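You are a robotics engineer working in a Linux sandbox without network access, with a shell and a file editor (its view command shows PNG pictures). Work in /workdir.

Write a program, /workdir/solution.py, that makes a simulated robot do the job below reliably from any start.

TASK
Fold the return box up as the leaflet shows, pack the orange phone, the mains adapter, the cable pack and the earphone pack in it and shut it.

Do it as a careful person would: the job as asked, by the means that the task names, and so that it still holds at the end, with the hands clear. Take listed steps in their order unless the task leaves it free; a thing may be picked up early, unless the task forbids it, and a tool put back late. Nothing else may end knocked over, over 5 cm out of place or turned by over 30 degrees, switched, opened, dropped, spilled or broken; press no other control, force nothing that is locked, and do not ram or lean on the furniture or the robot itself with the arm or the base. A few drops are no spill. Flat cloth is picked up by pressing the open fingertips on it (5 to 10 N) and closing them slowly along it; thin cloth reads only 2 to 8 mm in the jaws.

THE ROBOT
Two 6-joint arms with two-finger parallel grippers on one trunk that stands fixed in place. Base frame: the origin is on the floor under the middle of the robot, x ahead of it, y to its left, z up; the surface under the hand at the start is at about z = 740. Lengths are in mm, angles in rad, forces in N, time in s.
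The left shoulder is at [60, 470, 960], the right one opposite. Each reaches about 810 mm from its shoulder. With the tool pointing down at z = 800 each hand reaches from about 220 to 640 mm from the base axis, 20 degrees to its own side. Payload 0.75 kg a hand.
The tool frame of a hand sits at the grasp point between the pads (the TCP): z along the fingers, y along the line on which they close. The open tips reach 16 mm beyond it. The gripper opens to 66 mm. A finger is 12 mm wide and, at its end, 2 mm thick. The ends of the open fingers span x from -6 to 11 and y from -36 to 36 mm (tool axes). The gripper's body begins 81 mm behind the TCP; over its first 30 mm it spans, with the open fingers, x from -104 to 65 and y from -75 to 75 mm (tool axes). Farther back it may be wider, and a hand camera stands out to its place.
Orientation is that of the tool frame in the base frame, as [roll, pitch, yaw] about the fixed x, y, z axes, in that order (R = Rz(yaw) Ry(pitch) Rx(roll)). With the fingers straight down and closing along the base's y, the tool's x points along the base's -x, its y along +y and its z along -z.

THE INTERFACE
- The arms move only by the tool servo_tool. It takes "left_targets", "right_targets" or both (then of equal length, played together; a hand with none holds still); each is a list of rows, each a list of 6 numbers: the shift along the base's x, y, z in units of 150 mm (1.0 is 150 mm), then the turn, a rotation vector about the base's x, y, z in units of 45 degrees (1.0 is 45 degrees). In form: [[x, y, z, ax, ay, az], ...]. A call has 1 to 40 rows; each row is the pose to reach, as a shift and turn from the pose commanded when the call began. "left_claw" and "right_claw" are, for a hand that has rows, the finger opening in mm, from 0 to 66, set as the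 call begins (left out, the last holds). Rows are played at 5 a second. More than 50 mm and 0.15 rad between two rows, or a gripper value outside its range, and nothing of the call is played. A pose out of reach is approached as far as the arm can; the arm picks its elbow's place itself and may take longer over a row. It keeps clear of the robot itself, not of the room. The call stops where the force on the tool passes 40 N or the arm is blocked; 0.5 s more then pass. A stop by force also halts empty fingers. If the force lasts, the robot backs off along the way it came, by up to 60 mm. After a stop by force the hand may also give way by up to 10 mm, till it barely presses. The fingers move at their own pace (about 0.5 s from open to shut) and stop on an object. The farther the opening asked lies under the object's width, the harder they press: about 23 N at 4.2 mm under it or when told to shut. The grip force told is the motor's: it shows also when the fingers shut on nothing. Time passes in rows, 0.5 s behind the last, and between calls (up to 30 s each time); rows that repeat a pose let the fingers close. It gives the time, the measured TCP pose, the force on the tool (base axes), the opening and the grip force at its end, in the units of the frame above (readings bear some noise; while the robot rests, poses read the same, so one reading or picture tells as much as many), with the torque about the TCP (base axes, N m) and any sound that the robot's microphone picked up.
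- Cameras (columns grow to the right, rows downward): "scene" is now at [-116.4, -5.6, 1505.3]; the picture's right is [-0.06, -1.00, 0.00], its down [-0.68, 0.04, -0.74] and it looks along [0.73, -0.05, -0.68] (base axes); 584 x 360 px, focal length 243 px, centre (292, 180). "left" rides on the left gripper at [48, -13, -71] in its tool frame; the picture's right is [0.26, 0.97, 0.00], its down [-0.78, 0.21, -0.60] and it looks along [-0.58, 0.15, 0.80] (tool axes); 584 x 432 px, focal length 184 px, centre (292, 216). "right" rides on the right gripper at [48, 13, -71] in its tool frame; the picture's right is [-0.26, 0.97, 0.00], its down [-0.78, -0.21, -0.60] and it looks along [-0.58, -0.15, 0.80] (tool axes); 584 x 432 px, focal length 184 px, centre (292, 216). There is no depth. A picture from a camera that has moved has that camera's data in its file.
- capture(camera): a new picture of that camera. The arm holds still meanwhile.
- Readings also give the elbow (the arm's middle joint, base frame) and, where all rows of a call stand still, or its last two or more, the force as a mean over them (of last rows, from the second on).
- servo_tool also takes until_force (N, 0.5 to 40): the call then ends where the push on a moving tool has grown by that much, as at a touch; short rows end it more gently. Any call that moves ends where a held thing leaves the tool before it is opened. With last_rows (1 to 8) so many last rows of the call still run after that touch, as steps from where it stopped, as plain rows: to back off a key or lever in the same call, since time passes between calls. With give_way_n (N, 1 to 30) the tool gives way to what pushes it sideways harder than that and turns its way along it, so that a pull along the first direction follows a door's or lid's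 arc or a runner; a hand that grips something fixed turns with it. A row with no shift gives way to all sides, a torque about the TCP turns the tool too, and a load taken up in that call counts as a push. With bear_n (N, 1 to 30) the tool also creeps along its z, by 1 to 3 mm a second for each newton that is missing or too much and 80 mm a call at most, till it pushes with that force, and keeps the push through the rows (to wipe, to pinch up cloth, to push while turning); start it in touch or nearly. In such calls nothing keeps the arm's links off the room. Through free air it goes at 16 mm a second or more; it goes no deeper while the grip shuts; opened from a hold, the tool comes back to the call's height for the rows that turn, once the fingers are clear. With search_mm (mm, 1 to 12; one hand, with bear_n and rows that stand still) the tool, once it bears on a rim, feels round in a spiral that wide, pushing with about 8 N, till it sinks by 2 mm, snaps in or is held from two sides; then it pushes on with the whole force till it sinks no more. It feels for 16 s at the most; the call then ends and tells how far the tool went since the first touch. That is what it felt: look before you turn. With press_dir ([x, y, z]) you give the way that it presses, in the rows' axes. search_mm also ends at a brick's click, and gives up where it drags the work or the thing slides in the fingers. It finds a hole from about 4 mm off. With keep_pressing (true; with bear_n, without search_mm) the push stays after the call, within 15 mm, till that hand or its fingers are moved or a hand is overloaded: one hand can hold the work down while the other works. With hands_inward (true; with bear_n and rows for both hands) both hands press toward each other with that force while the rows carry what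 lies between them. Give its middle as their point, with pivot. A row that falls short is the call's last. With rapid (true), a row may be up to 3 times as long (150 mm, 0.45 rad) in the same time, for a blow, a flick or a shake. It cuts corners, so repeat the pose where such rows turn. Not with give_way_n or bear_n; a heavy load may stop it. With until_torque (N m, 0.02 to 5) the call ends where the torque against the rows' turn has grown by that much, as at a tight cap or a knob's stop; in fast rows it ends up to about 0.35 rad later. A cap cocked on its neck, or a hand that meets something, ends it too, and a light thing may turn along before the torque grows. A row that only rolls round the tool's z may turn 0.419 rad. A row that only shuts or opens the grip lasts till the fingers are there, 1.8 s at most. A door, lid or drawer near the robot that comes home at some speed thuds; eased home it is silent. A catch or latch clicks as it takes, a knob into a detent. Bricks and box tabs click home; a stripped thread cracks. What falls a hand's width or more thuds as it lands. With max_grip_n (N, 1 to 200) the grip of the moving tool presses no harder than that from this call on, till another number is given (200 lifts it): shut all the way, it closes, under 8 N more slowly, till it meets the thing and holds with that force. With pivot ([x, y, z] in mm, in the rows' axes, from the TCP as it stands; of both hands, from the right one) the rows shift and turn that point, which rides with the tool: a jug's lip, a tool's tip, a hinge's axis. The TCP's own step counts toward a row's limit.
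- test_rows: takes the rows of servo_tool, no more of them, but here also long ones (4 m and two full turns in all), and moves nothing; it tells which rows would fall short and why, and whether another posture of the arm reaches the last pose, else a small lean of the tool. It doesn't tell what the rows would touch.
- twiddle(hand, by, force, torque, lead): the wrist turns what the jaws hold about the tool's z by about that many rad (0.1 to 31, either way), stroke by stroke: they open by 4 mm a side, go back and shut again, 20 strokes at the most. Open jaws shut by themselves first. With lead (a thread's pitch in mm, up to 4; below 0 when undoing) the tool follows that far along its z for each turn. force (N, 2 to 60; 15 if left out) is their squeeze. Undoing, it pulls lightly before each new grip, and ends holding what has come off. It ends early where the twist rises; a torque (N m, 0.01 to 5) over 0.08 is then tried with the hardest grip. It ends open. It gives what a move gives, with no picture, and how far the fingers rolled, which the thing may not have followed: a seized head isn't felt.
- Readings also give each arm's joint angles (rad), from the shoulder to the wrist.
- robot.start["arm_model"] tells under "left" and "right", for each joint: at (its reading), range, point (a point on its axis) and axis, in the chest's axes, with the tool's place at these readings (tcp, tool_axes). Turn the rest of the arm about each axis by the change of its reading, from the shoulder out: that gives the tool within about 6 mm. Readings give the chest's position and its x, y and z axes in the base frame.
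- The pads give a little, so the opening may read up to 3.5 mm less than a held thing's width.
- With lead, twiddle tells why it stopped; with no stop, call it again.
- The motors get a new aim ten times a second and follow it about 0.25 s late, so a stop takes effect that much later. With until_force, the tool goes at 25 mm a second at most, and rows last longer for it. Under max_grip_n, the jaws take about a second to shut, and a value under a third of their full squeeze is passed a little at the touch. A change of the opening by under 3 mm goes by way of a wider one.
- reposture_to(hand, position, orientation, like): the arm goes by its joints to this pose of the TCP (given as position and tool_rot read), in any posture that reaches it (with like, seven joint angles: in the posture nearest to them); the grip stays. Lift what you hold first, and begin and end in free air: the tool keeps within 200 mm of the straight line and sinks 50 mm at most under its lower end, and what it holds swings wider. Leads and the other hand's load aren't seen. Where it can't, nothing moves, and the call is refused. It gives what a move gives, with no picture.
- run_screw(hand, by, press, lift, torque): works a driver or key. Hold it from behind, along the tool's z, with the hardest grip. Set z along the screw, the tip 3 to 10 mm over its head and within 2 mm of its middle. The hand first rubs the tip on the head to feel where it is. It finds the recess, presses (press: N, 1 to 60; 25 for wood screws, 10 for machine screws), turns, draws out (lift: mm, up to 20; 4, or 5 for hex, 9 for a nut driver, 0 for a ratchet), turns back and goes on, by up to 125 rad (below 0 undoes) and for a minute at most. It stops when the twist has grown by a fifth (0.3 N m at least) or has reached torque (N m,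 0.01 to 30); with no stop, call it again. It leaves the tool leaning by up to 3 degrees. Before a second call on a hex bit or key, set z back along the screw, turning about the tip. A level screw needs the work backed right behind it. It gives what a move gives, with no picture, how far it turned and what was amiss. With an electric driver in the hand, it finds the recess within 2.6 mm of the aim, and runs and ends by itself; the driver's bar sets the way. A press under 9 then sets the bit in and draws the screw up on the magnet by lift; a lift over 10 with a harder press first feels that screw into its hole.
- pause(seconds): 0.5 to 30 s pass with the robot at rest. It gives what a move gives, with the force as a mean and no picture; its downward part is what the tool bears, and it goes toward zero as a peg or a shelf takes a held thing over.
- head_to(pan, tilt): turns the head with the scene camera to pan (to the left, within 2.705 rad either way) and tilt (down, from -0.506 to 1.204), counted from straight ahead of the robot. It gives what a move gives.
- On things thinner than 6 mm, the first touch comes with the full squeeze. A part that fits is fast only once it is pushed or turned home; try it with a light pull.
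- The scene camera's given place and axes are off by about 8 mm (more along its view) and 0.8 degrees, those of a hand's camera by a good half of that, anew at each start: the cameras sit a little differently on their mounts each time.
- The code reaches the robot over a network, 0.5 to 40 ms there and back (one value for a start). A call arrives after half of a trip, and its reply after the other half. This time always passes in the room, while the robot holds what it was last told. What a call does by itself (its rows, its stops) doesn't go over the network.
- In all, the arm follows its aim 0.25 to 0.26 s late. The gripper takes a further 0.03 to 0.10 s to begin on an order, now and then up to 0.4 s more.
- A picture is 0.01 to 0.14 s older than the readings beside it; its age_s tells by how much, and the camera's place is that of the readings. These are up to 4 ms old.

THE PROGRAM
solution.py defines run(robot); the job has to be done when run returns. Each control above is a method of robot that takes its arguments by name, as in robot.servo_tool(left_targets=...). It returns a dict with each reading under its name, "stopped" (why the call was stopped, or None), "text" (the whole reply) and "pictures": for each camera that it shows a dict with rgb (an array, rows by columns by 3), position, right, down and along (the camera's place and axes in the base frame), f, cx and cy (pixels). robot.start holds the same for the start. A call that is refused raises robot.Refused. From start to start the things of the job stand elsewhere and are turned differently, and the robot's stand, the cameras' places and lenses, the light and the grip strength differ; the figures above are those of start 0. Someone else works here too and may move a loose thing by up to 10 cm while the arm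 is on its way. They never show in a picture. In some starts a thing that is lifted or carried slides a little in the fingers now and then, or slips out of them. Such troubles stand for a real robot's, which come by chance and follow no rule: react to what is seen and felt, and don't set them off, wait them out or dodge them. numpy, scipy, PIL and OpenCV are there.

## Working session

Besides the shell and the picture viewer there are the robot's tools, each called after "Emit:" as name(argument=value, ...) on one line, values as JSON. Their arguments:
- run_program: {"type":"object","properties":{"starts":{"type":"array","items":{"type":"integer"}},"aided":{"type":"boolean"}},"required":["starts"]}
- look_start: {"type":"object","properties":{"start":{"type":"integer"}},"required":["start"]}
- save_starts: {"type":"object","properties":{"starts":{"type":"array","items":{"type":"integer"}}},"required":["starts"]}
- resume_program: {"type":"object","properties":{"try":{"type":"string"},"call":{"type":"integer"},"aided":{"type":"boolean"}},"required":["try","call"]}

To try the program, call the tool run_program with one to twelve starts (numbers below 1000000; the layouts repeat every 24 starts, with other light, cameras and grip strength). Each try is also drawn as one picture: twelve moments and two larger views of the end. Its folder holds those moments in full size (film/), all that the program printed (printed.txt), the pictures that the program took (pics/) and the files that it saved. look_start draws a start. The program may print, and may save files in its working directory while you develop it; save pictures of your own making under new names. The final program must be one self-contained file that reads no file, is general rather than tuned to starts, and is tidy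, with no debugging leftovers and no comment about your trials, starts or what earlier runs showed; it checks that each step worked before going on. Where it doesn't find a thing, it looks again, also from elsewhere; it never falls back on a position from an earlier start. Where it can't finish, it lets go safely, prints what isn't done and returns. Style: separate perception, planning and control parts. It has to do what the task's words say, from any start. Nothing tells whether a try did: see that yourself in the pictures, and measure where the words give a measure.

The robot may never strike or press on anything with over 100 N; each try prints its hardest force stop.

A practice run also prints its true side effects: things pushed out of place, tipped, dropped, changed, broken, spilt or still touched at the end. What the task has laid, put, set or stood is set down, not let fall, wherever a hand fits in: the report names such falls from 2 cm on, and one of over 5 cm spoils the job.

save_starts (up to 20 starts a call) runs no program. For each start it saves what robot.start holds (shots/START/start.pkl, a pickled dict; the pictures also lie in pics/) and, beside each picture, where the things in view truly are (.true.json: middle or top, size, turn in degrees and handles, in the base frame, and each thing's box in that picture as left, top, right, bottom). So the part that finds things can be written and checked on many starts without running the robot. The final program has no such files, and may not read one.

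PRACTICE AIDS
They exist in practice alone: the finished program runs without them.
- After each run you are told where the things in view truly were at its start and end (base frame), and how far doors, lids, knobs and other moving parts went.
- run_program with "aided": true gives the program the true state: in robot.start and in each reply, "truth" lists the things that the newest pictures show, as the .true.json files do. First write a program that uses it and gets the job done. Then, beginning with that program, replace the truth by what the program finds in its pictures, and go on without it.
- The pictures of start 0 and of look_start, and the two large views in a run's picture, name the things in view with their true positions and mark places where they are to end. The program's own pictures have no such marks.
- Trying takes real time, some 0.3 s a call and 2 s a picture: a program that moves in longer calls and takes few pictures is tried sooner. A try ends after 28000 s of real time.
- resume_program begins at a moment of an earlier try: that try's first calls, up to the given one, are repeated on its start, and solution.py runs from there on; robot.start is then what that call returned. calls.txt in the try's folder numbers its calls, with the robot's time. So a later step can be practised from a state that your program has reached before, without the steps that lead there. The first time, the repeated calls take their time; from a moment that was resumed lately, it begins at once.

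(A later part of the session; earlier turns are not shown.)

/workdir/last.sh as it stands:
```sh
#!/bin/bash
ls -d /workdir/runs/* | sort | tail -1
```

```bash
cd /workdir && cat $(./last.sh)/out.txt
```

```text
in l[ 0 -68 40]F[ 8 -9 7]w28g0 r[-2 41 1]F[ 2 0 21]w30g0    [385 -1 178] FW88 WT92 IW22 NS89 NFE91 NBE79 FS89 FFE91 FBE81
in l[ -1 -64 36]F[ 9 -8 9]w29g1 r[-2 41 1]F[ 1 -2 22]w30g0    [385 -1 178] FW91 WT98 IW24 NFE93 FFE93
in l[ -2 -61 30]F[ 8 -10 9]w29g0 r[-2 41 1]F[ 2 0 22]w30g0    [385 -1 178] IW34
in l[ -1 -62 21]F[ 9 -9 6]w29g3 r[-2 41 1]F[ 1 -1 22]w30g0    [385 -1 178] IW48 NFE90 FFE90
in l[ 1 -65 17]F[ 11 -13 8]w23g4 r[-1 41 1]F[-2 -5 22]w30g0    [386 -1 178] FW89 IW61
shut l[ 1 -66 17]F[-9 13 6]w22g13 r[-2 41 1]F[-2 -3 22]w30g0    [386 -1 178]
out l[ 1 -65 16]F[-11 15 3]w21g12 r[-2 41 1]F[-2 -4 23]w30g0    [386 -1 178] IW63
out l[ 1 -65 16]F[-11 13 3]w20g12 r[-2 41 1]F[-1 -5 23]w30g0    [386 -1 178]
out l[ 1 -65 15]F[-9 12 4]w20g14 r[-2 41 1]F[-2 -4 23]w30g0    [386 -1 178]
in l[ 1 -65 16]F[ 8 -5 -2]w20g13 r[-2 41 1]F[-1 -5 21]w30g0    [385 -0 178] WT96
in l[ 1 -65 17]F[ 7 -6 -2]w20g14 r[-2 41 1]F[ 0 -6 22]w30g0    [385 -0 178]
in l[ 1 -66 17]F[0 1 3]w21g14 r[-1 41 2]F[-2 -5 21]w29g0    [385 0 179]
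in l[ 1 -66 18]F[ 6 -7 0]w22g14 r[-1 42 2]F[-1 -5 22]w29g0    [385 0 179] FW90 WT89 IW71
in l[ 2 -67 20]F[ 11 -14 4]w25g15 r[-2 41 2]F[ 0 -4 22]w30g0    [385 0 178]
open l[ 1 -68 22]F[-5 7 0]w14g21 r[-2 41 2]F[-1 -4 23]w30g0    [385 -0 178] FW89 WT78 IW91
STOP stopped in row 5 (left hand): the force on the tool passed its limit at 40 N (the readings are from after the stop); the commanded pose is now the measured one
Traceback (most recent call last):
  File "/workdir/src/hands.py", line 86, in rise
    self.arms.go({h: self.lifted(h, height) for h in hands}, 20.0)
    ~~~~~~~~~~~~^^^^^^^^^^^^^^^^^^^^^^^^^^^^^^^^^^^^^^^^^^^^^^^^^^
  File "/workdir/src/ctl.py", line 208, in go
    return self.follow({h: line(self.arm[h].goal, g, speed) for h, g in goals.items()}, **options)
           ~~~~~~~~~~~^^^^^^^^^^^^^^^^^^^^^^^^^^^^^^^^^^^^^^^^^^^^^^^^^^^^^^^^^^^^^^^^^^^^^^^^^^^^
  File "/workdir/src/ctl.py", line 148, in follow
    stopped = self.play(commands, claws or {}, extras)
  File "/workdir/src/ctl.py", line 193, in play
    raise Stopped(stopped)
ctl.Stopped: stopped in row 5 (left hand): the force on the tool passed its limit at 40 N (the readings are from after the stop); the commanded pose is now the measured one

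failed l[ 1 -67 46]F[-1 1 -2]w12g17 r[-1 40 7]F[1 1 3]w30g0 stopped in row 5 (left hand): the force    [379 4 183] t9 z753 WT71 IW103 BW9
```

```bash
cd /workdir; ls; cat from.txt; cat solution.py; wc -l src/*.py; cat last.sh; cat lg.py
```

```text
boxposes.pkl
cal.pkl
cal1.py
cal2.py
dry.py
from.txt
ident.py
ident2.py
ident3.py
ident4.py
last.sh
lg.py
pics
runs
shots
show.py
solution.py
src
start0
v
053 roll_front
import sys; sys.path.insert(0,'/workdir/src')
from job import *
run=staged(Job,['centre_blank','fold_sides','fold_ears','lift_front','raise_front','roll_front','lock_front'])
   73 src/blank.py
   23 src/clash.py
  228 src/ctl.py
   32 src/dev.py
   42 src/devjob.py
   27 src/exp1.py
  117 src/hands.py
  177 src/job.py
  105 src/kin.py
   53 src/model0.py
  151 src/plan.py
   22 src/plot.py
   24 src/rec.py
 1074 total
#!/bin/bash
ls -d /workdir/runs/* | sort | tail -1
import pickle,sys,glob,numpy as np,re
sys.path.insert(0,'/workdir/src'); from dev import *
run=sorted(glob.glob('/workdir/runs/*'))[-1] if sys.argv[1]=='-' else glob.glob('/workdir/runs/'+sys.argv[1]+'*')[0]
l=pickle.load(open(run+'/log.pkl','rb')); a,b=int(sys.argv[2]),int(sys.argv[3])
for i,(n,k,r) in enumerate(l):
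    if a<=i<=b:
        if n in('servo_tool','pause'):
            extra=[x for x in r['text'].split('\n') if not re.match(r'(clock|left_|right_|chest|head|left joints|right joints|truth)',x)]
            print(i,len(k.get('left_targets',k.get('right_targets',[]))),*[f"{h[0]}{np.array(r[h+'_position'])} F{np.array(r[h+'_contact_force']).round()} w{r[h+'_gripper_width']:.0f}" for h in HANDS if h+'_targets' in k],' '.join(extra)[:250])
        else: print(i,n,k)
```

```bash
cd /workdir; cat src/ctl.py src/blank.py
```

```text
import re, builtins
from kin import *
def say(*a):
    with open('out.txt','a') as f: builtins.print(*a,file=f)

ROW_UNITS = np.array([150.0] * 3 + [np.pi / 4] * 3)
STIFFNESS = np.array([140.0, 380.0, 320.0, 20.0, 55.0, 15.0])


class Arm:
    """One soft arm: what it reads, what it was told, and how far it trails."""

    def __init__(self, start, hand):
        self.hand = hand
        self.chain = Chain(start, hand)
        self.offsets = np.zeros(6)
        self.q = self.chain.zero.copy()
        self.read(start)
        self.slip = np.zeros(6)
        self.contact = np.array([4.0, 0.0, 16.0])
        self.trail = np.r_[np.zeros(6), np.ones(6), 2.9, 1.5, 10.0, 10.0]
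        self.doubt = np.diag(np.r_[[4.0] * 3, [0.01] * 3, [0.5, 0.2, 0.3, 0.6, 0.6, 0.6], 0.8, 1.5, 15, 15] ** 2)
        self.told = self.command(self.q, self.slip)
        self.goal = self.pose()
        self.push = np.zeros(3)
        self.free = True

    def read(self, reply):
        h = self.hand
        self.q, _ = self.chain.solve(read_pose(reply, h), np.array(reply[h + "_joint angles"])[self.chain.used])
        self.opening = reply[h + "_gripper_width"]
        self.force = np.array(reply[h + "_contact_force"])
        self.grip = reply[h + "_finger_force"]

    def pose(self):
        """Best estimate of where the tool truly is."""
        return self.chain.forward(self.q + self.offsets)[0]

    def compliance(self):
        """How far the tool gives way, in mm for each newton."""
        jac = self.chain.forward(self.q)[1][:3]
        return jac @ np.diag(1e-3 / STIFFNESS) @ jac.T

    def weight_torques(self, q):
        links = []
        tool, jac = self.chain.forward(q, links)
        points, axes = links
        masses = ((0.8, (points[1] + points[2]) / 2, 1), (0.7, (points[2] + points[4]) / 2, 3),
                  (0.2, points[4], 4), (0.75, apply(tool, [-5, 0, -110]), 5))
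        torques = np.zeros(6)
        for mass, centre, last in masses:
            torques[:last + 1] -= 9.81e-3 * mass * np.cross(axes, centre - points)[:last + 1, 2]
        return torques, tool, jac

    def lead_terms(self, q, slip):
        """How the command must lead the joints at q, as a linear map of the trail figures."""
        torques, tool, jac = self.weight_torques(q)
        friction = np.array([3, 6, 3, 4, 5, 4]) + np.array([0, 2, 1.7, 0, 0, 0]) * np.abs(torques)
        joints = np.c_[np.diag(friction * slip), -np.diag(torques)[:, 1:5]] * 1e-3
        return joints, tool, jac

    def command(self, q, slip, push=np.zeros(3)):
        """The pose to tell so that the joints come to q and the tool presses with push."""
        joints, tool, jac = self.lead_terms(q, slip)
        wrench = np.r_[push, np.cross(tool[:3, :3] @ self.contact, push)]
        lead = joints @ self.trail[6:] + jac.T @ wrench * 1e-3 / STIFFNESS
        return displaced(self.chain.forward(q + lead)[0], self.trail[:6])

    def learn(self, moved):
        """Refine the trail figures from a move that ended in free air."""
        joints, _, jac = self.lead_terms(self.q, self.slip)
        terms = np.c_[np.eye(6), jac @ joints]
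        error = difference(self.told, self.command(self.q, self.slip))
        band = np.array([3, 16, 9, 4, 5, 4]) * 1e-3
        loose = np.where(np.abs(moved) > 0.02, 0.15, 1.0) * band
        noise = jac @ np.diag(loose ** 2) @ jac.T + np.diag(np.r_[[0.5] * 3, [0.004] * 3] ** 2)
        self.doubt[:6, :6] += np.diag(np.r_[[0.4] * 3, [0.001] * 3] ** 2)
        gain = self.doubt @ terms.T @ np.linalg.inv(terms @ self.doubt @ terms.T + noise)
        self.trail += gain @ error
        self.doubt -= gain @ terms @ self.doubt

    def settle(self):
        """Take the place where the tool rests as its goal."""
        self.goal = frame(self.goal[:3, :3], self.pose()[:3, 3])

    def lose_track(self):
        """After a stop the arm is told to stay where it is."""
        self.slip = np.zeros(6)
        self.told = self.command(self.q, self.slip)
        self.doubt[:6, :6] += np.diag(np.r_[[3.0] * 3, [0.01] * 3] ** 2)
        self.goal, self.push, self.free = self.pose(), np.zeros(3), False


def line(start, goal, speed=30.0):
    """Poses from start to goal, one for each row, speed in mm a row."""
    step = difference(goal, start)
    count = int(max(np.linalg.norm(step[:3]) / speed, np.linalg.norm(step[3:]) / min(0.11, speed / 100))) + 1
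    return [displaced(start, step * (i + 1) / count) for i in range(count)]


class Stopped(Exception):
    pass


class OutOfReach(Exception):
    pass


class Arms:
    """Plays paths of true tool poses on both arms."""

    carrying = False

    def __init__(self, robot):
        self.robot = robot
        self.arm = {h: Arm(robot.start, h) for h in HANDS}
        self.reply = robot.start

    def __getitem__(self, hand):
        return self.arm[hand]

    def follow(self, paths, claws=None, push=None, touch=(), rest=1, **extras):
        """Play the paths together. Hands in touch, or with a push, end against something."""
        push = push or {}
        count = max([len(p) for p in paths.values()] + [1]) + rest
        commands, moved = {}, {}
        for hand in paths:
            arm = self.arm[hand]
            path = list(paths[hand]) or [arm.goal]
            path += [path[-1]] * (count - len(path))
            pushes = np.atleast_2d(np.array(push.get(hand, np.zeros(3)), float))
            q, slip, commands[hand] = arm.q.copy(), arm.slip.copy(), []
            if not arm.free:
                q = arm.chain.solve(arm.goal, q + arm.offsets)[0] - arm.offsets
            marks = q.copy()
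            for i, pose in enumerate(path):
                solved, miss = arm.chain.solve(pose, q + arm.offsets)
                if miss > 1.0:
                    raise OutOfReach(f"{hand} hand at {pose[:3, 3].round()}")
                change = solved - arm.offsets - q
                marks = np.where(change * slip < 0, q, marks)
                slip = np.clip(slip + change / 0.002, -1, 1)
                q = q + change
                wanted = pushes[min(i, len(pushes) - 1)]
                force = wanted if i else (arm.push + wanted) / 2 if count > 1 else wanted
                commands[hand].append(arm.command(q, slip, force))
            moved[hand] = (q - marks, slip, path[-1], wanted)
        stopped = self.play(commands, claws or {}, extras)
        for hand, (travel, slip, goal, wanted) in moved.items():
            arm = self.arm[hand]
            if stopped:
                continue
            arm.slip, arm.goal, arm.push = slip, goal, wanted
            arm.free = hand not in touch and not wanted.any()
            if arm.free:
                arm.learn(travel)
        return stopped

    def play(self, commands, claws, extras):
        """Send the commanded poses. A stop that only tells of card leaving the fingers is played through."""
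        for hand in commands:
            commands[hand] = [self.arm[hand].told] + commands[hand]
        dense = {hand: [] for hand in commands}
        for i in range(1, len(next(iter(commands.values())))):
            steps = {h: difference(c[i], c[i - 1]) for h, c in commands.items()}
            parts = int(max(max(np.linalg.norm(s[:3]) / 49, np.linalg.norm(s[3:]) / 0.147) for s in steps.values())) + 1
            for hand, step in steps.items():
                dense[hand] += [displaced(commands[hand][i - 1], step * (k + 1) / parts) for k in range(parts)]
        first = 0
        while first < len(next(iter(dense.values()))):
            call, count = dict(extras), 40
            for hand, poses in dense.items():
                turns = [np.linalg.norm(difference(p, self.arm[hand].told)[3:]) for p in poses[first:first + 40]]
                count = min([count] + [i for i, turn in enumerate(turns) if turn > 2.6])
            for hand, poses in dense.items():
                arm, chunk = self.arm[hand], poses[first:first + count]
                call[hand + "_targets"] = [(difference(p, arm.told) / ROW_UNITS).tolist() for p in chunk]
                arm.told = chunk[-1]
                if hand in claws and first == 0:
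                    call[hand + "_claw"] = float(claws[hand])
            self.reply = self.robot.servo_tool(**call)
            for arm in self.arm.values():
                arm.read(self.reply)
            stopped = self.reply["stopped"]
            if stopped:
                for hand in dense:
                    self.arm[hand].lose_track()
                if "left the tool" in stopped and not self.carrying:
                    row = re.search(r"in row (\d+)", stopped)
                    first += int(row.group(1)) - 1 if row else 0
                    return self.play({h: poses[min(first, len(poses) - 1):] for h, poses in dense.items()}, claws, extras)
                say('STOP', stopped)
                raise Stopped(stopped)
            if "out of reach" in self.reply["text"]:
                say('OOR', [x for x in self.reply['text'].split('\n') if 'out of reach' in x][0][-110:])
            first += count
        return None

    def nudge(self, hand, shifts, claw=None, **extras):
        """Shift the commanded pose as it stands, so that a press on something lasts."""
        arm = self.arm[hand]
        rows = [displaced(arm.told, np.r_[shift, 0, 0, 0][:6]) for shift in shifts]
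        stopped = self.play({hand: rows}, {} if claw is None else {hand: claw}, extras)
        arm.free = False
        return stopped

    def go(self, goals, speed=30.0, **options):
        return self.follow({h: line(self.arm[h].goal, g, speed) for h, g in goals.items()}, **options)

    def touch_down(self, hands, depth=25.0):
        """Lower the hands in short steps until each rests on something; tell which do."""
        first = {h: self.arm[h].goal[2, 3] for h in hands}
        steps = {h: float(np.clip(3.5 / np.linalg.inv(self.arm[h].compliance())[2, 2], 1.2, 3.0)) for h in hands}
        moving, landed, lags = list(hands), [], {h: [] for h in hands}
        while moving:
            self.follow({h: [displaced(self.arm[h].goal, np.r_[-steps[h] * UP, 0, 0, 0])] for h in moving},
                        touch=moving, rest=0)
            for hand in list(moving):
                arm = self.arm[hand]
                lags[hand].append((arm.pose()[2, 3] - arm.goal[2, 3], arm.force[2]))
                lag, force = np.array(lags[hand]).T
                if len(lag) > 2 and lag[-1] - lag[-3] > 1.4 * steps[hand] and force[-1] > 9.5:
                    landed.append(hand)
                if hand in landed or first[hand] - arm.goal[2, 3] > depth:
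                    moving.remove(hand)
        for hand in landed:
            self.arm[hand].settle()
        return landed
from kin import *

TABLE_Z = 740.0
HALF_CARD = 1.5
CREASE_RATE = 1.85      # N mm for each rad and each mm of crease
CREASE_KEEPS = 0.6      # the part of a held fold that stays
CREASE_PLAY = 15.0      # degrees that a crease bends without taking a set
EX, EY = np.eye(3)[:2]
SIDES = {"near": 1, "far": -1}


class Panel:
    """One panel of the blank, in the flat blank's frame: x to the near side, y to the lid."""

    def __init__(self, parent, hinge, outward, outline):
        self.parent = parent
        self.hinge = np.array([*hinge, 0.0])
        self.outward = np.array([*outward, 0.0])
        self.axis = np.cross(self.outward, UP)
        self.outline = np.array(outline, float)
        corners = np.c_[self.outline, np.zeros(len(outline))] - self.hinge
        self.length = float((corners @ self.outward).max())
        self.width = float(np.ptp(corners @ self.axis))


def both_halves(half):
    return half + [(-x, y) for x, y in reversed(half)]


def cut_blank():
    panels = {
        "base": Panel(None, (0, 0), (0, 1), both_halves([(99, -74), (99, 74)])),
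        "front wall": Panel("base", (0, -74), (0, -1), both_halves([(100.5, -123), (100.5, -74)])),
        "wall top": Panel("front wall", (0, -123), (0, -1), both_halves([(96.5, -130), (96.5, -123)])),
        "inner wall": Panel("wall top", (0, -130), (0, -1), both_halves([(94, -176.3), (96.5, -130)])),
        "back wall": Panel("base", (0, 74), (0, 1), both_halves([(99, 74), (99, 123)])),
        "lid": Panel("back wall", (0, 123), (0, 1), both_halves([(94.5, 123), (94.5, 261)])),
        "flap": Panel("lid", (0, 261), (0, 1), both_halves([(89.5, 261), (78.5, 301)])),
    }
    parts = {
        "side": ("base", (99, 0), (1, 0), [(99, -70.75), (148.6, -70.75), (148.6, 70.75), (99, 70.75)]),
        "front ear": ("side", (124, -70.75), (0, -1),
                      [(102.3, -129.7), (136.5, -129.7), (147, -109), (147, -70.75), (102.3, -70.75)]),
        "back ear": ("side", (124, 70.75), (0, 1),
                     [(102.3, 70.75), (147, 70.75), (147, 107.5), (136.5, 126.7), (102.3, 126.7)]),
        "wing": ("lid", (94.5, 192), (1, 0), [(94.5, 129.5), (103, 132), (111, 137.5), (118, 145), (124, 153.5),
                                              (136, 174), (136, 238.5), (94.5, 254)]),
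    }
    for side, sign in SIDES.items():
        for name, (parent, hinge, outward, outline) in parts.items():
            flip = np.array([sign, 1])
            parent = f"{side} side" if parent == "side" else parent
            panels[f"{side} {name}"] = Panel(parent, flip * hinge, flip * outward, (flip * np.array(outline))[::sign])
    return panels


PANELS = cut_blank()


def folded(angles):
    """For each panel, the frame that takes its flat points to where the angles (degrees) put them."""
    frames = {"base": np.eye(4)}
    for name, panel in PANELS.items():
        if panel.parent:
            turn = panel.axis * np.radians(angles.get(name, 0.0))
            frames[name] = frames[panel.parent] @ turn_about(panel.hinge, turn)
    return frames


def crease_torque(name, angle, rest):
    """N mm that it takes to bring a crease to this angle."""
    bend = np.clip(angle - rest, 0, max(CREASE_PLAY, 0.45 * angle))
    return CREASE_RATE * PANELS[name].width * np.radians(bend)
```

```bash
cd /workdir; cat src/plan.py src/hands.py
```

```text
from blank import *

SHOULDERS = {"left": np.array([60.0, 470.0, 960.0]), "right": np.array([60.0, -470.0, 960.0])}
TIP_Z, TIP_X, TIP_HALF_WIDTH = 16.0, 4.0, 5.0
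PAD_SPLAY = 4.5
WIDE = 66.0
RAMP = 7.0


class Stance:
    """A fingertip's place, the hand's lean and its push, all in the blank's frame.

    lean gives the degrees by which the hand leans toward x and toward y; the fingers close at right
    angles to across. With finger, tip is the pad's end of the finger that lies in that direction.
    """

    def __init__(self, tip, lean, across, finger=None, opening=0.0, push=(0, 0, 0), lowest=False):
        self.tip, self.lean, self.across = np.array(tip, float), np.array(lean, float), np.array(across, float)
        self.finger, self.opening, self.push, self.lowest = finger, opening, np.array(push, float), lowest

    def but(self, shift=(0, 0, 0), **changes):
        other = Stance(**{**vars(self), **changes})
        other.tip = other.tip + shift
        return other

    def pose(self, place, hand):
        """The tool's pose in the base frame, with the blank's frame at place, and the tip in tool axes."""
        axes, tip = place[:3, :3], apply(place, self.tip)
        z = -unit(axes @ np.r_[np.tan(np.radians(self.lean)), 1.0])
        y = unit(np.cross(z, axes @ self.across))
        if (axes @ self.across)[:2] @ (SHOULDERS[hand] - tip)[:2] < 0:
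            y = -y
        x = np.cross(y, z)
        point = np.array([TIP_X, 0.0, TIP_Z])
        if self.lowest:
            point[0] -= TIP_HALF_WIDTH * np.sign(x[2])
        if self.finger is not None:
            point[1] = self.opening / 2 * np.sign(y @ axes @ self.finger)
        tool = np.c_[x, y, z]
        return frame(tool, tip - tool @ point), point


def lean_of(outward, ramp, along):
    """Lean of a hand that tips outward by ramp and, about its closing line, by the vector along."""
    return outward[:2] * ramp + np.degrees(np.arctan(np.tan(np.radians(along)) / np.cos(np.radians(ramp))))


def hold_stance(x, y, lean, press=0.0):
    """Both open fingertips on a flat panel."""
    return Stance((x, y, HALF_CARD), lean, EY, opening=WIDE, push=-press * UP, lowest=True)


def blend(keys, step):
    """Crease angles that lead through the given sets of angles in steps of about so many degrees."""
    keys = [np.array(k, float) for k in keys]
    rows = [keys[0]]
    for first, last in zip(keys, keys[1:]):
        count = int(np.abs(last - first).sum() / step) + 1
        rows += [first + (last - first) * (k + 1) / count for k in range(count)]
    return rows


class Edge:
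    """The free edge at the end of a run of panels whose parent lies flat, worked with the outer finger's pad."""

    def __init__(self, names, shift, along, opening=WIDE):
        self.names, self.along, self.opening = list(names), np.array(along, float), opening
        self.panel = PANELS[self.names[-1]]
        self.outward = self.panel.outward
        self.end = self.panel.hinge + shift + self.panel.length * self.outward - HALF_CARD * UP

    def radial(self, angle):
        return np.cos(np.radians(angle)) * self.outward + np.sin(np.radians(angle)) * UP

    def corner(self, angles):
        """The edge's outer corner."""
        return apply(folded(dict(zip(self.names, angles)))[self.names[-1]], self.end)

    def stance(self, angles, margin=0.0, gap=0.0, push=(0, 0, 0), ramp=RAMP, opening=WIDE):
        """The pad lies gap outside the edge, with its tip margin past it."""
        tip = self.corner(angles) + gap * self.outward - margin * self.radial(max(sum(angles), 90 - ramp - PAD_SPLAY))
        tip[2] = max(tip[2], -HALF_CARD)
        return Stance(tip, lean_of(self.outward, ramp, self.along), self.panel.axis, self.outward, opening, push, True)

    def prise(self, rest, top, squeeze, opening):
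        """Raise the edge by the pad's hold on it."""
        return [self.stance(a, 0, 0, -self.outward * squeeze, RAMP, opening)
                for a in blend([rest, top], 2.0)[1:]]

    def bending_force(self, angles, rest, margin):
        """The push at the edge that bends the crease which gives way first."""
        lengths = np.cumsum([PANELS[n].length for n in self.names][::-1])[::-1] - margin
        forces = [crease_torque(n, a, r) / length for n, a, r, length in zip(self.names, angles, rest, lengths)]
        return forces[0] if angles[0] < 85 else forces[-1]

    def sweep(self, keys, ramp=RAMP):
        """Push an edge that stands off the table on through the given sets of angles."""
        margin, stances = min(10.0, self.corner(keys[0])[2] + HALF_CARD), []
        for angles in blend(keys, 6.0):
            slope = sum(angles)
            push = self.radial(slope + 90) * self.bending_force(angles, keys[0], margin * (slope > 85))
            push -= self.radial(slope) * np.interp(slope, [35, 70], [4.0, 0.0])
            lean = np.interp(slope, [30, 90], [RAMP, ramp])
            stances.append(self.stance(angles, margin, 0, push, lean, self.opening if slope > 45 else WIDE))
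        return stances


def plough(edge, start, radius, top, ramp=35.0, force=4.0):
    """The outer fingertip slides in under a raised edge and lifts it on an arc about the first crease."""
    hinge = PANELS[edge.names[0]].hinge - HALF_CARD * UP + (edge.end @ edge.panel.axis) * edge.panel.axis
    lean = lean_of(edge.outward, ramp, edge.along)
    way = [(r, 0.0, -2 * edge.outward) for r in np.arange(start, radius, -4.0)]
    way += [(radius, a, edge.radial(a + 90) * force) for a in np.r_[np.arange(0, top - 2, 6.0), top]]
    return [Stance(hinge + r * edge.radial(a), lean, edge.panel.axis, edge.outward, WIDE, push, True) for r, a, push in way]


def ear_swing(name, side_angle, top, height=22.0, radius=46.0, lean=20.0):
    """Shut fingers swing an ear in about its upright crease."""
    panel = PANELS[name]
    sign, end = np.sign(panel.hinge[:2])
    spot = np.array([sign * (99 + height), panel.hinge[1], 0.0]) + panel.outward * radius
    rows = []
    for angle in np.r_[np.arange(-14, top - 3, 9.0), top]:
        place = folded({panel.parent: side_angle, name: angle})[name]
        rows.append(Stance(apply(place, spot) - place[:3, 2] * np.interp(angle, [0, 90], [14, 7]), (0, end * lean), EY))
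    return rows


FRONT = ["front wall", "wall top", "inner wall"]


def roll_over(rest):
    """The inner fingertip rolls the inner wall over, then presses it down close to its crease.

    Pressed there, the narrow wall top folds first. The outer finger backs the front wall short of upright:
    further in, the wall would lever the ears under the inner wall.
    """
    spot, stances = np.array([0.0, -169.0, -HALF_CARD]), []
    for angles in blend([rest, (86, 28, 15), (88, 37, 23)], 8.0):
        tip = apply(folded(dict(zip(FRONT, angles)))["inner wall"], spot) - 2 * EY
        stances.append(Stance(tip, (0, -22), EX, EY, 52.0))
    way = [(-42, 71, 25, 52), (-44, 67, 29, 48), (-48, 64, 33, 40), (-54, 62, 36, 32), (-60, 60, 38, 26),
           (-61, 56, 38, 26), (-61, 52, 36, 22), (-61, 48, 32, 22), (-61, 44, 27, 22), (-61, 40, 21, 22),
           (-60, 37, 15, 22)]
    return stances + [Stance((0, y, z), (0, -lean), EX, EY, opening, -3 * UP) for y, z, lean, opening in way]


def pinch_wall():
    """The fingers slip down the two walls and bring them together without bearing down on the tabs."""
    way = [(-68, 34, 8, 28), (-67, 27, 2, 28), (-66, 19, -3, 28), (-65, 14, -6, 28), (-66, 13, -6, 24)]
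    return [Stance((0, y, z), (0, -lean), EX, opening=opening) for y, z, lean, opening in way]
from ctl import *
from plan import *


class Hands:
    """Plays stances, given in the blank's frame, on the two arms."""

    def __init__(self, arms, box):
        self.arms, self.box = arms, box
        self.level = {hand: 0.0 for hand in HANDS}
        self.stance = {}
        self.holder, self.press = None, np.zeros(3)

    def pose(self, hand, stance):
        pose, self.arms[hand].contact = stance.pose(self.box.place, hand)
        pose[2, 3] += self.level[hand]
        return pose

    def tip(self, hand):
        """Where the working fingertip is, in the blank's frame."""
        arm = self.arms[hand]
        point = np.array([arm.contact[0], np.sign(arm.contact[1]) * arm.opening / 2, arm.contact[2]])
        return apply(inverse(self.box.place) @ arm.pose(), point) - self.level[hand] * UP

    def nudge(self, hand, shifts, claw=None, **options):
        return self.arms.nudge(hand, np.array(shifts, float) @ self.box.place[:3, :3].T, claw, **options)

    def rock(self, hand, way, angles, claw=None, **options):
        """Lean the hand further toward way (degrees, row by row) about its fingertips, keeping any press."""
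        arm = self.arms[hand]
        pose, axis = arm.pose(), np.cross(UP, self.box.place[:3, :3] @ way)
        tips = apply(pose, [TIP_X, 0, TIP_Z])
        steps = [difference(turn_about(tips, axis * np.radians(a)) @ pose, pose) for a in angles]
        return self.arms.nudge(hand, steps, claw, **options)

    def play(self, stances, rest=1, touch=(), **options):
        """One row for each stance. A hand that holds the blank leans against the other's push."""
        stances = dict(stances)
        if self.holder and self.holder not in stances:
            (rows,), hold = stances.values(), self.stance[self.holder]
            stances[self.holder] = [hold.but(push=self.press - 0.7 * s.push * [1, 1, 0]) for s in rows]
        count = max(len(row) for row in stances.values())
        stances = {h: row + row[-1:] * (count - len(row)) for h, row in stances.items()}
        cuts = [i for i in range(1, count) if any(row[i].opening != row[i - 1].opening for row in stances.values())]
        for first, end in zip([0] + cuts, cuts + [count]):
            part = {h: row[first:end] for h, row in stances.items()}
            paths = {h: [self.pose(h, s) for s in row] for h, row in part.items()}
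            push = {h: [self.box.place[:3, :3] @ s.push for s in row] for h, row in part.items()}
            if self.holder in paths:
                paths[self.holder] = []
            claws = {h: row[0].opening for h, row in part.items() if row[0].opening != self.stance[h].opening}
            self.stance.update({h: row[-1] for h, row in part.items()})
            stopped = self.arms.follow(paths, claws, push, touch, rest if end == count else 0, **options)
            if stopped:
                return stopped
        return None

    def guide(self, hand, stances, press=14.0, shove=10.0, after=None):
        """Play row by row, and lean against whatever keeps the fingertip off its path."""
        arm, axes, extra = self.arms[hand], self.box.place[:3, :3], np.zeros(3)
        for stance in stances:
            if self.play({hand: [stance.but(push=stance.push + axes.T @ extra)]}, rest=0, touch=[hand]):
                return False
            error = apply(arm.goal, arm.contact) - apply(arm.pose(), arm.contact)
            stiffness = np.linalg.inv(arm.compliance())
            if (extra + 0.6 * stiffness @ error)[2] < -press:
                error[2] = 0.0
            extra = np.clip(extra + 0.6 * stiffness @ error, [-shove, -shove, -press], [shove, shove, 4.0])
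            if after: after(axes.T @ error, axes.T @ extra)
        return True

    def go(self, stances, speed=30.0, **options):
        self.stance.update(stances)
        return self.arms.go({h: self.pose(h, s) for h, s in stances.items()}, speed, **options)

    def lifted(self, hand, height):
        """The hand's goal raised so that its lowest fingertip is at least that far over the table."""
        arm = self.arms[hand]
        if hand == self.holder:
            self.holder = None
            arm.settle()
        tips = apply(arm.goal, [[TIP_X, y, TIP_Z] for y in (-WIDE / 2, WIDE / 2)])
        return displaced(arm.goal, np.r_[max(0.0, TABLE_Z + height - tips[:, 2].min()) * UP, 0, 0, 0])

    def rise(self, hands, height):
        self.arms.go({h: self.lifted(h, height) for h in hands}, 20.0)

    def travel(self, stances, height=85.0, speed=12.0):
        """Up, across and down again to the stances, without their push."""
        paths = {}
        for hand, stance in stances.items():
            over = self.pose(hand, stance.but(max(0.0, height - stance.tip[2]) * UP))
            up = self.lifted(hand, height)
            paths[hand] = line(self.arms[hand].goal, up, 20.0) + line(up, over)
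        self.arms.follow(paths, claws={h: s.opening for h, s in stances.items()})
        return self.go(stances, speed)

    def land(self, stances, height=85.0, depth=16.0):
        """Bring the fingertips down on what lies at the stances; tell which hands felt it."""
        self.travel({h: s.but(22 * UP) for h, s in stances.items()}, height)
        self.go({h: s.but(7 * UP) for h, s in stances.items()}, 6.0)
        landed = self.arms.touch_down(list(stances), depth)
        for hand in landed:
            self.level[hand] += self.arms[hand].pose()[2, 3] - self.pose(hand, stances[hand])[2, 3]
        return landed

    def hold(self, hand, stance, height=85.0, press=23.0):
        """Press the blank down with one hand; the push stays till that hand is moved."""
        self.land({hand: stance}, height)
        arm, push = self.arms[hand], 0.8 * press
        for _ in range(4):
            self.arms.follow({hand: []}, push={hand: -push * UP}, rest=2)
            lack = press - arm.force[2]
            if abs(lack) < 2.5:
                break
            push = min(push + 1.2 * lack, 2 * press)
        self.holder, self.press, self.stance[hand] = hand, arm.push, stance
```

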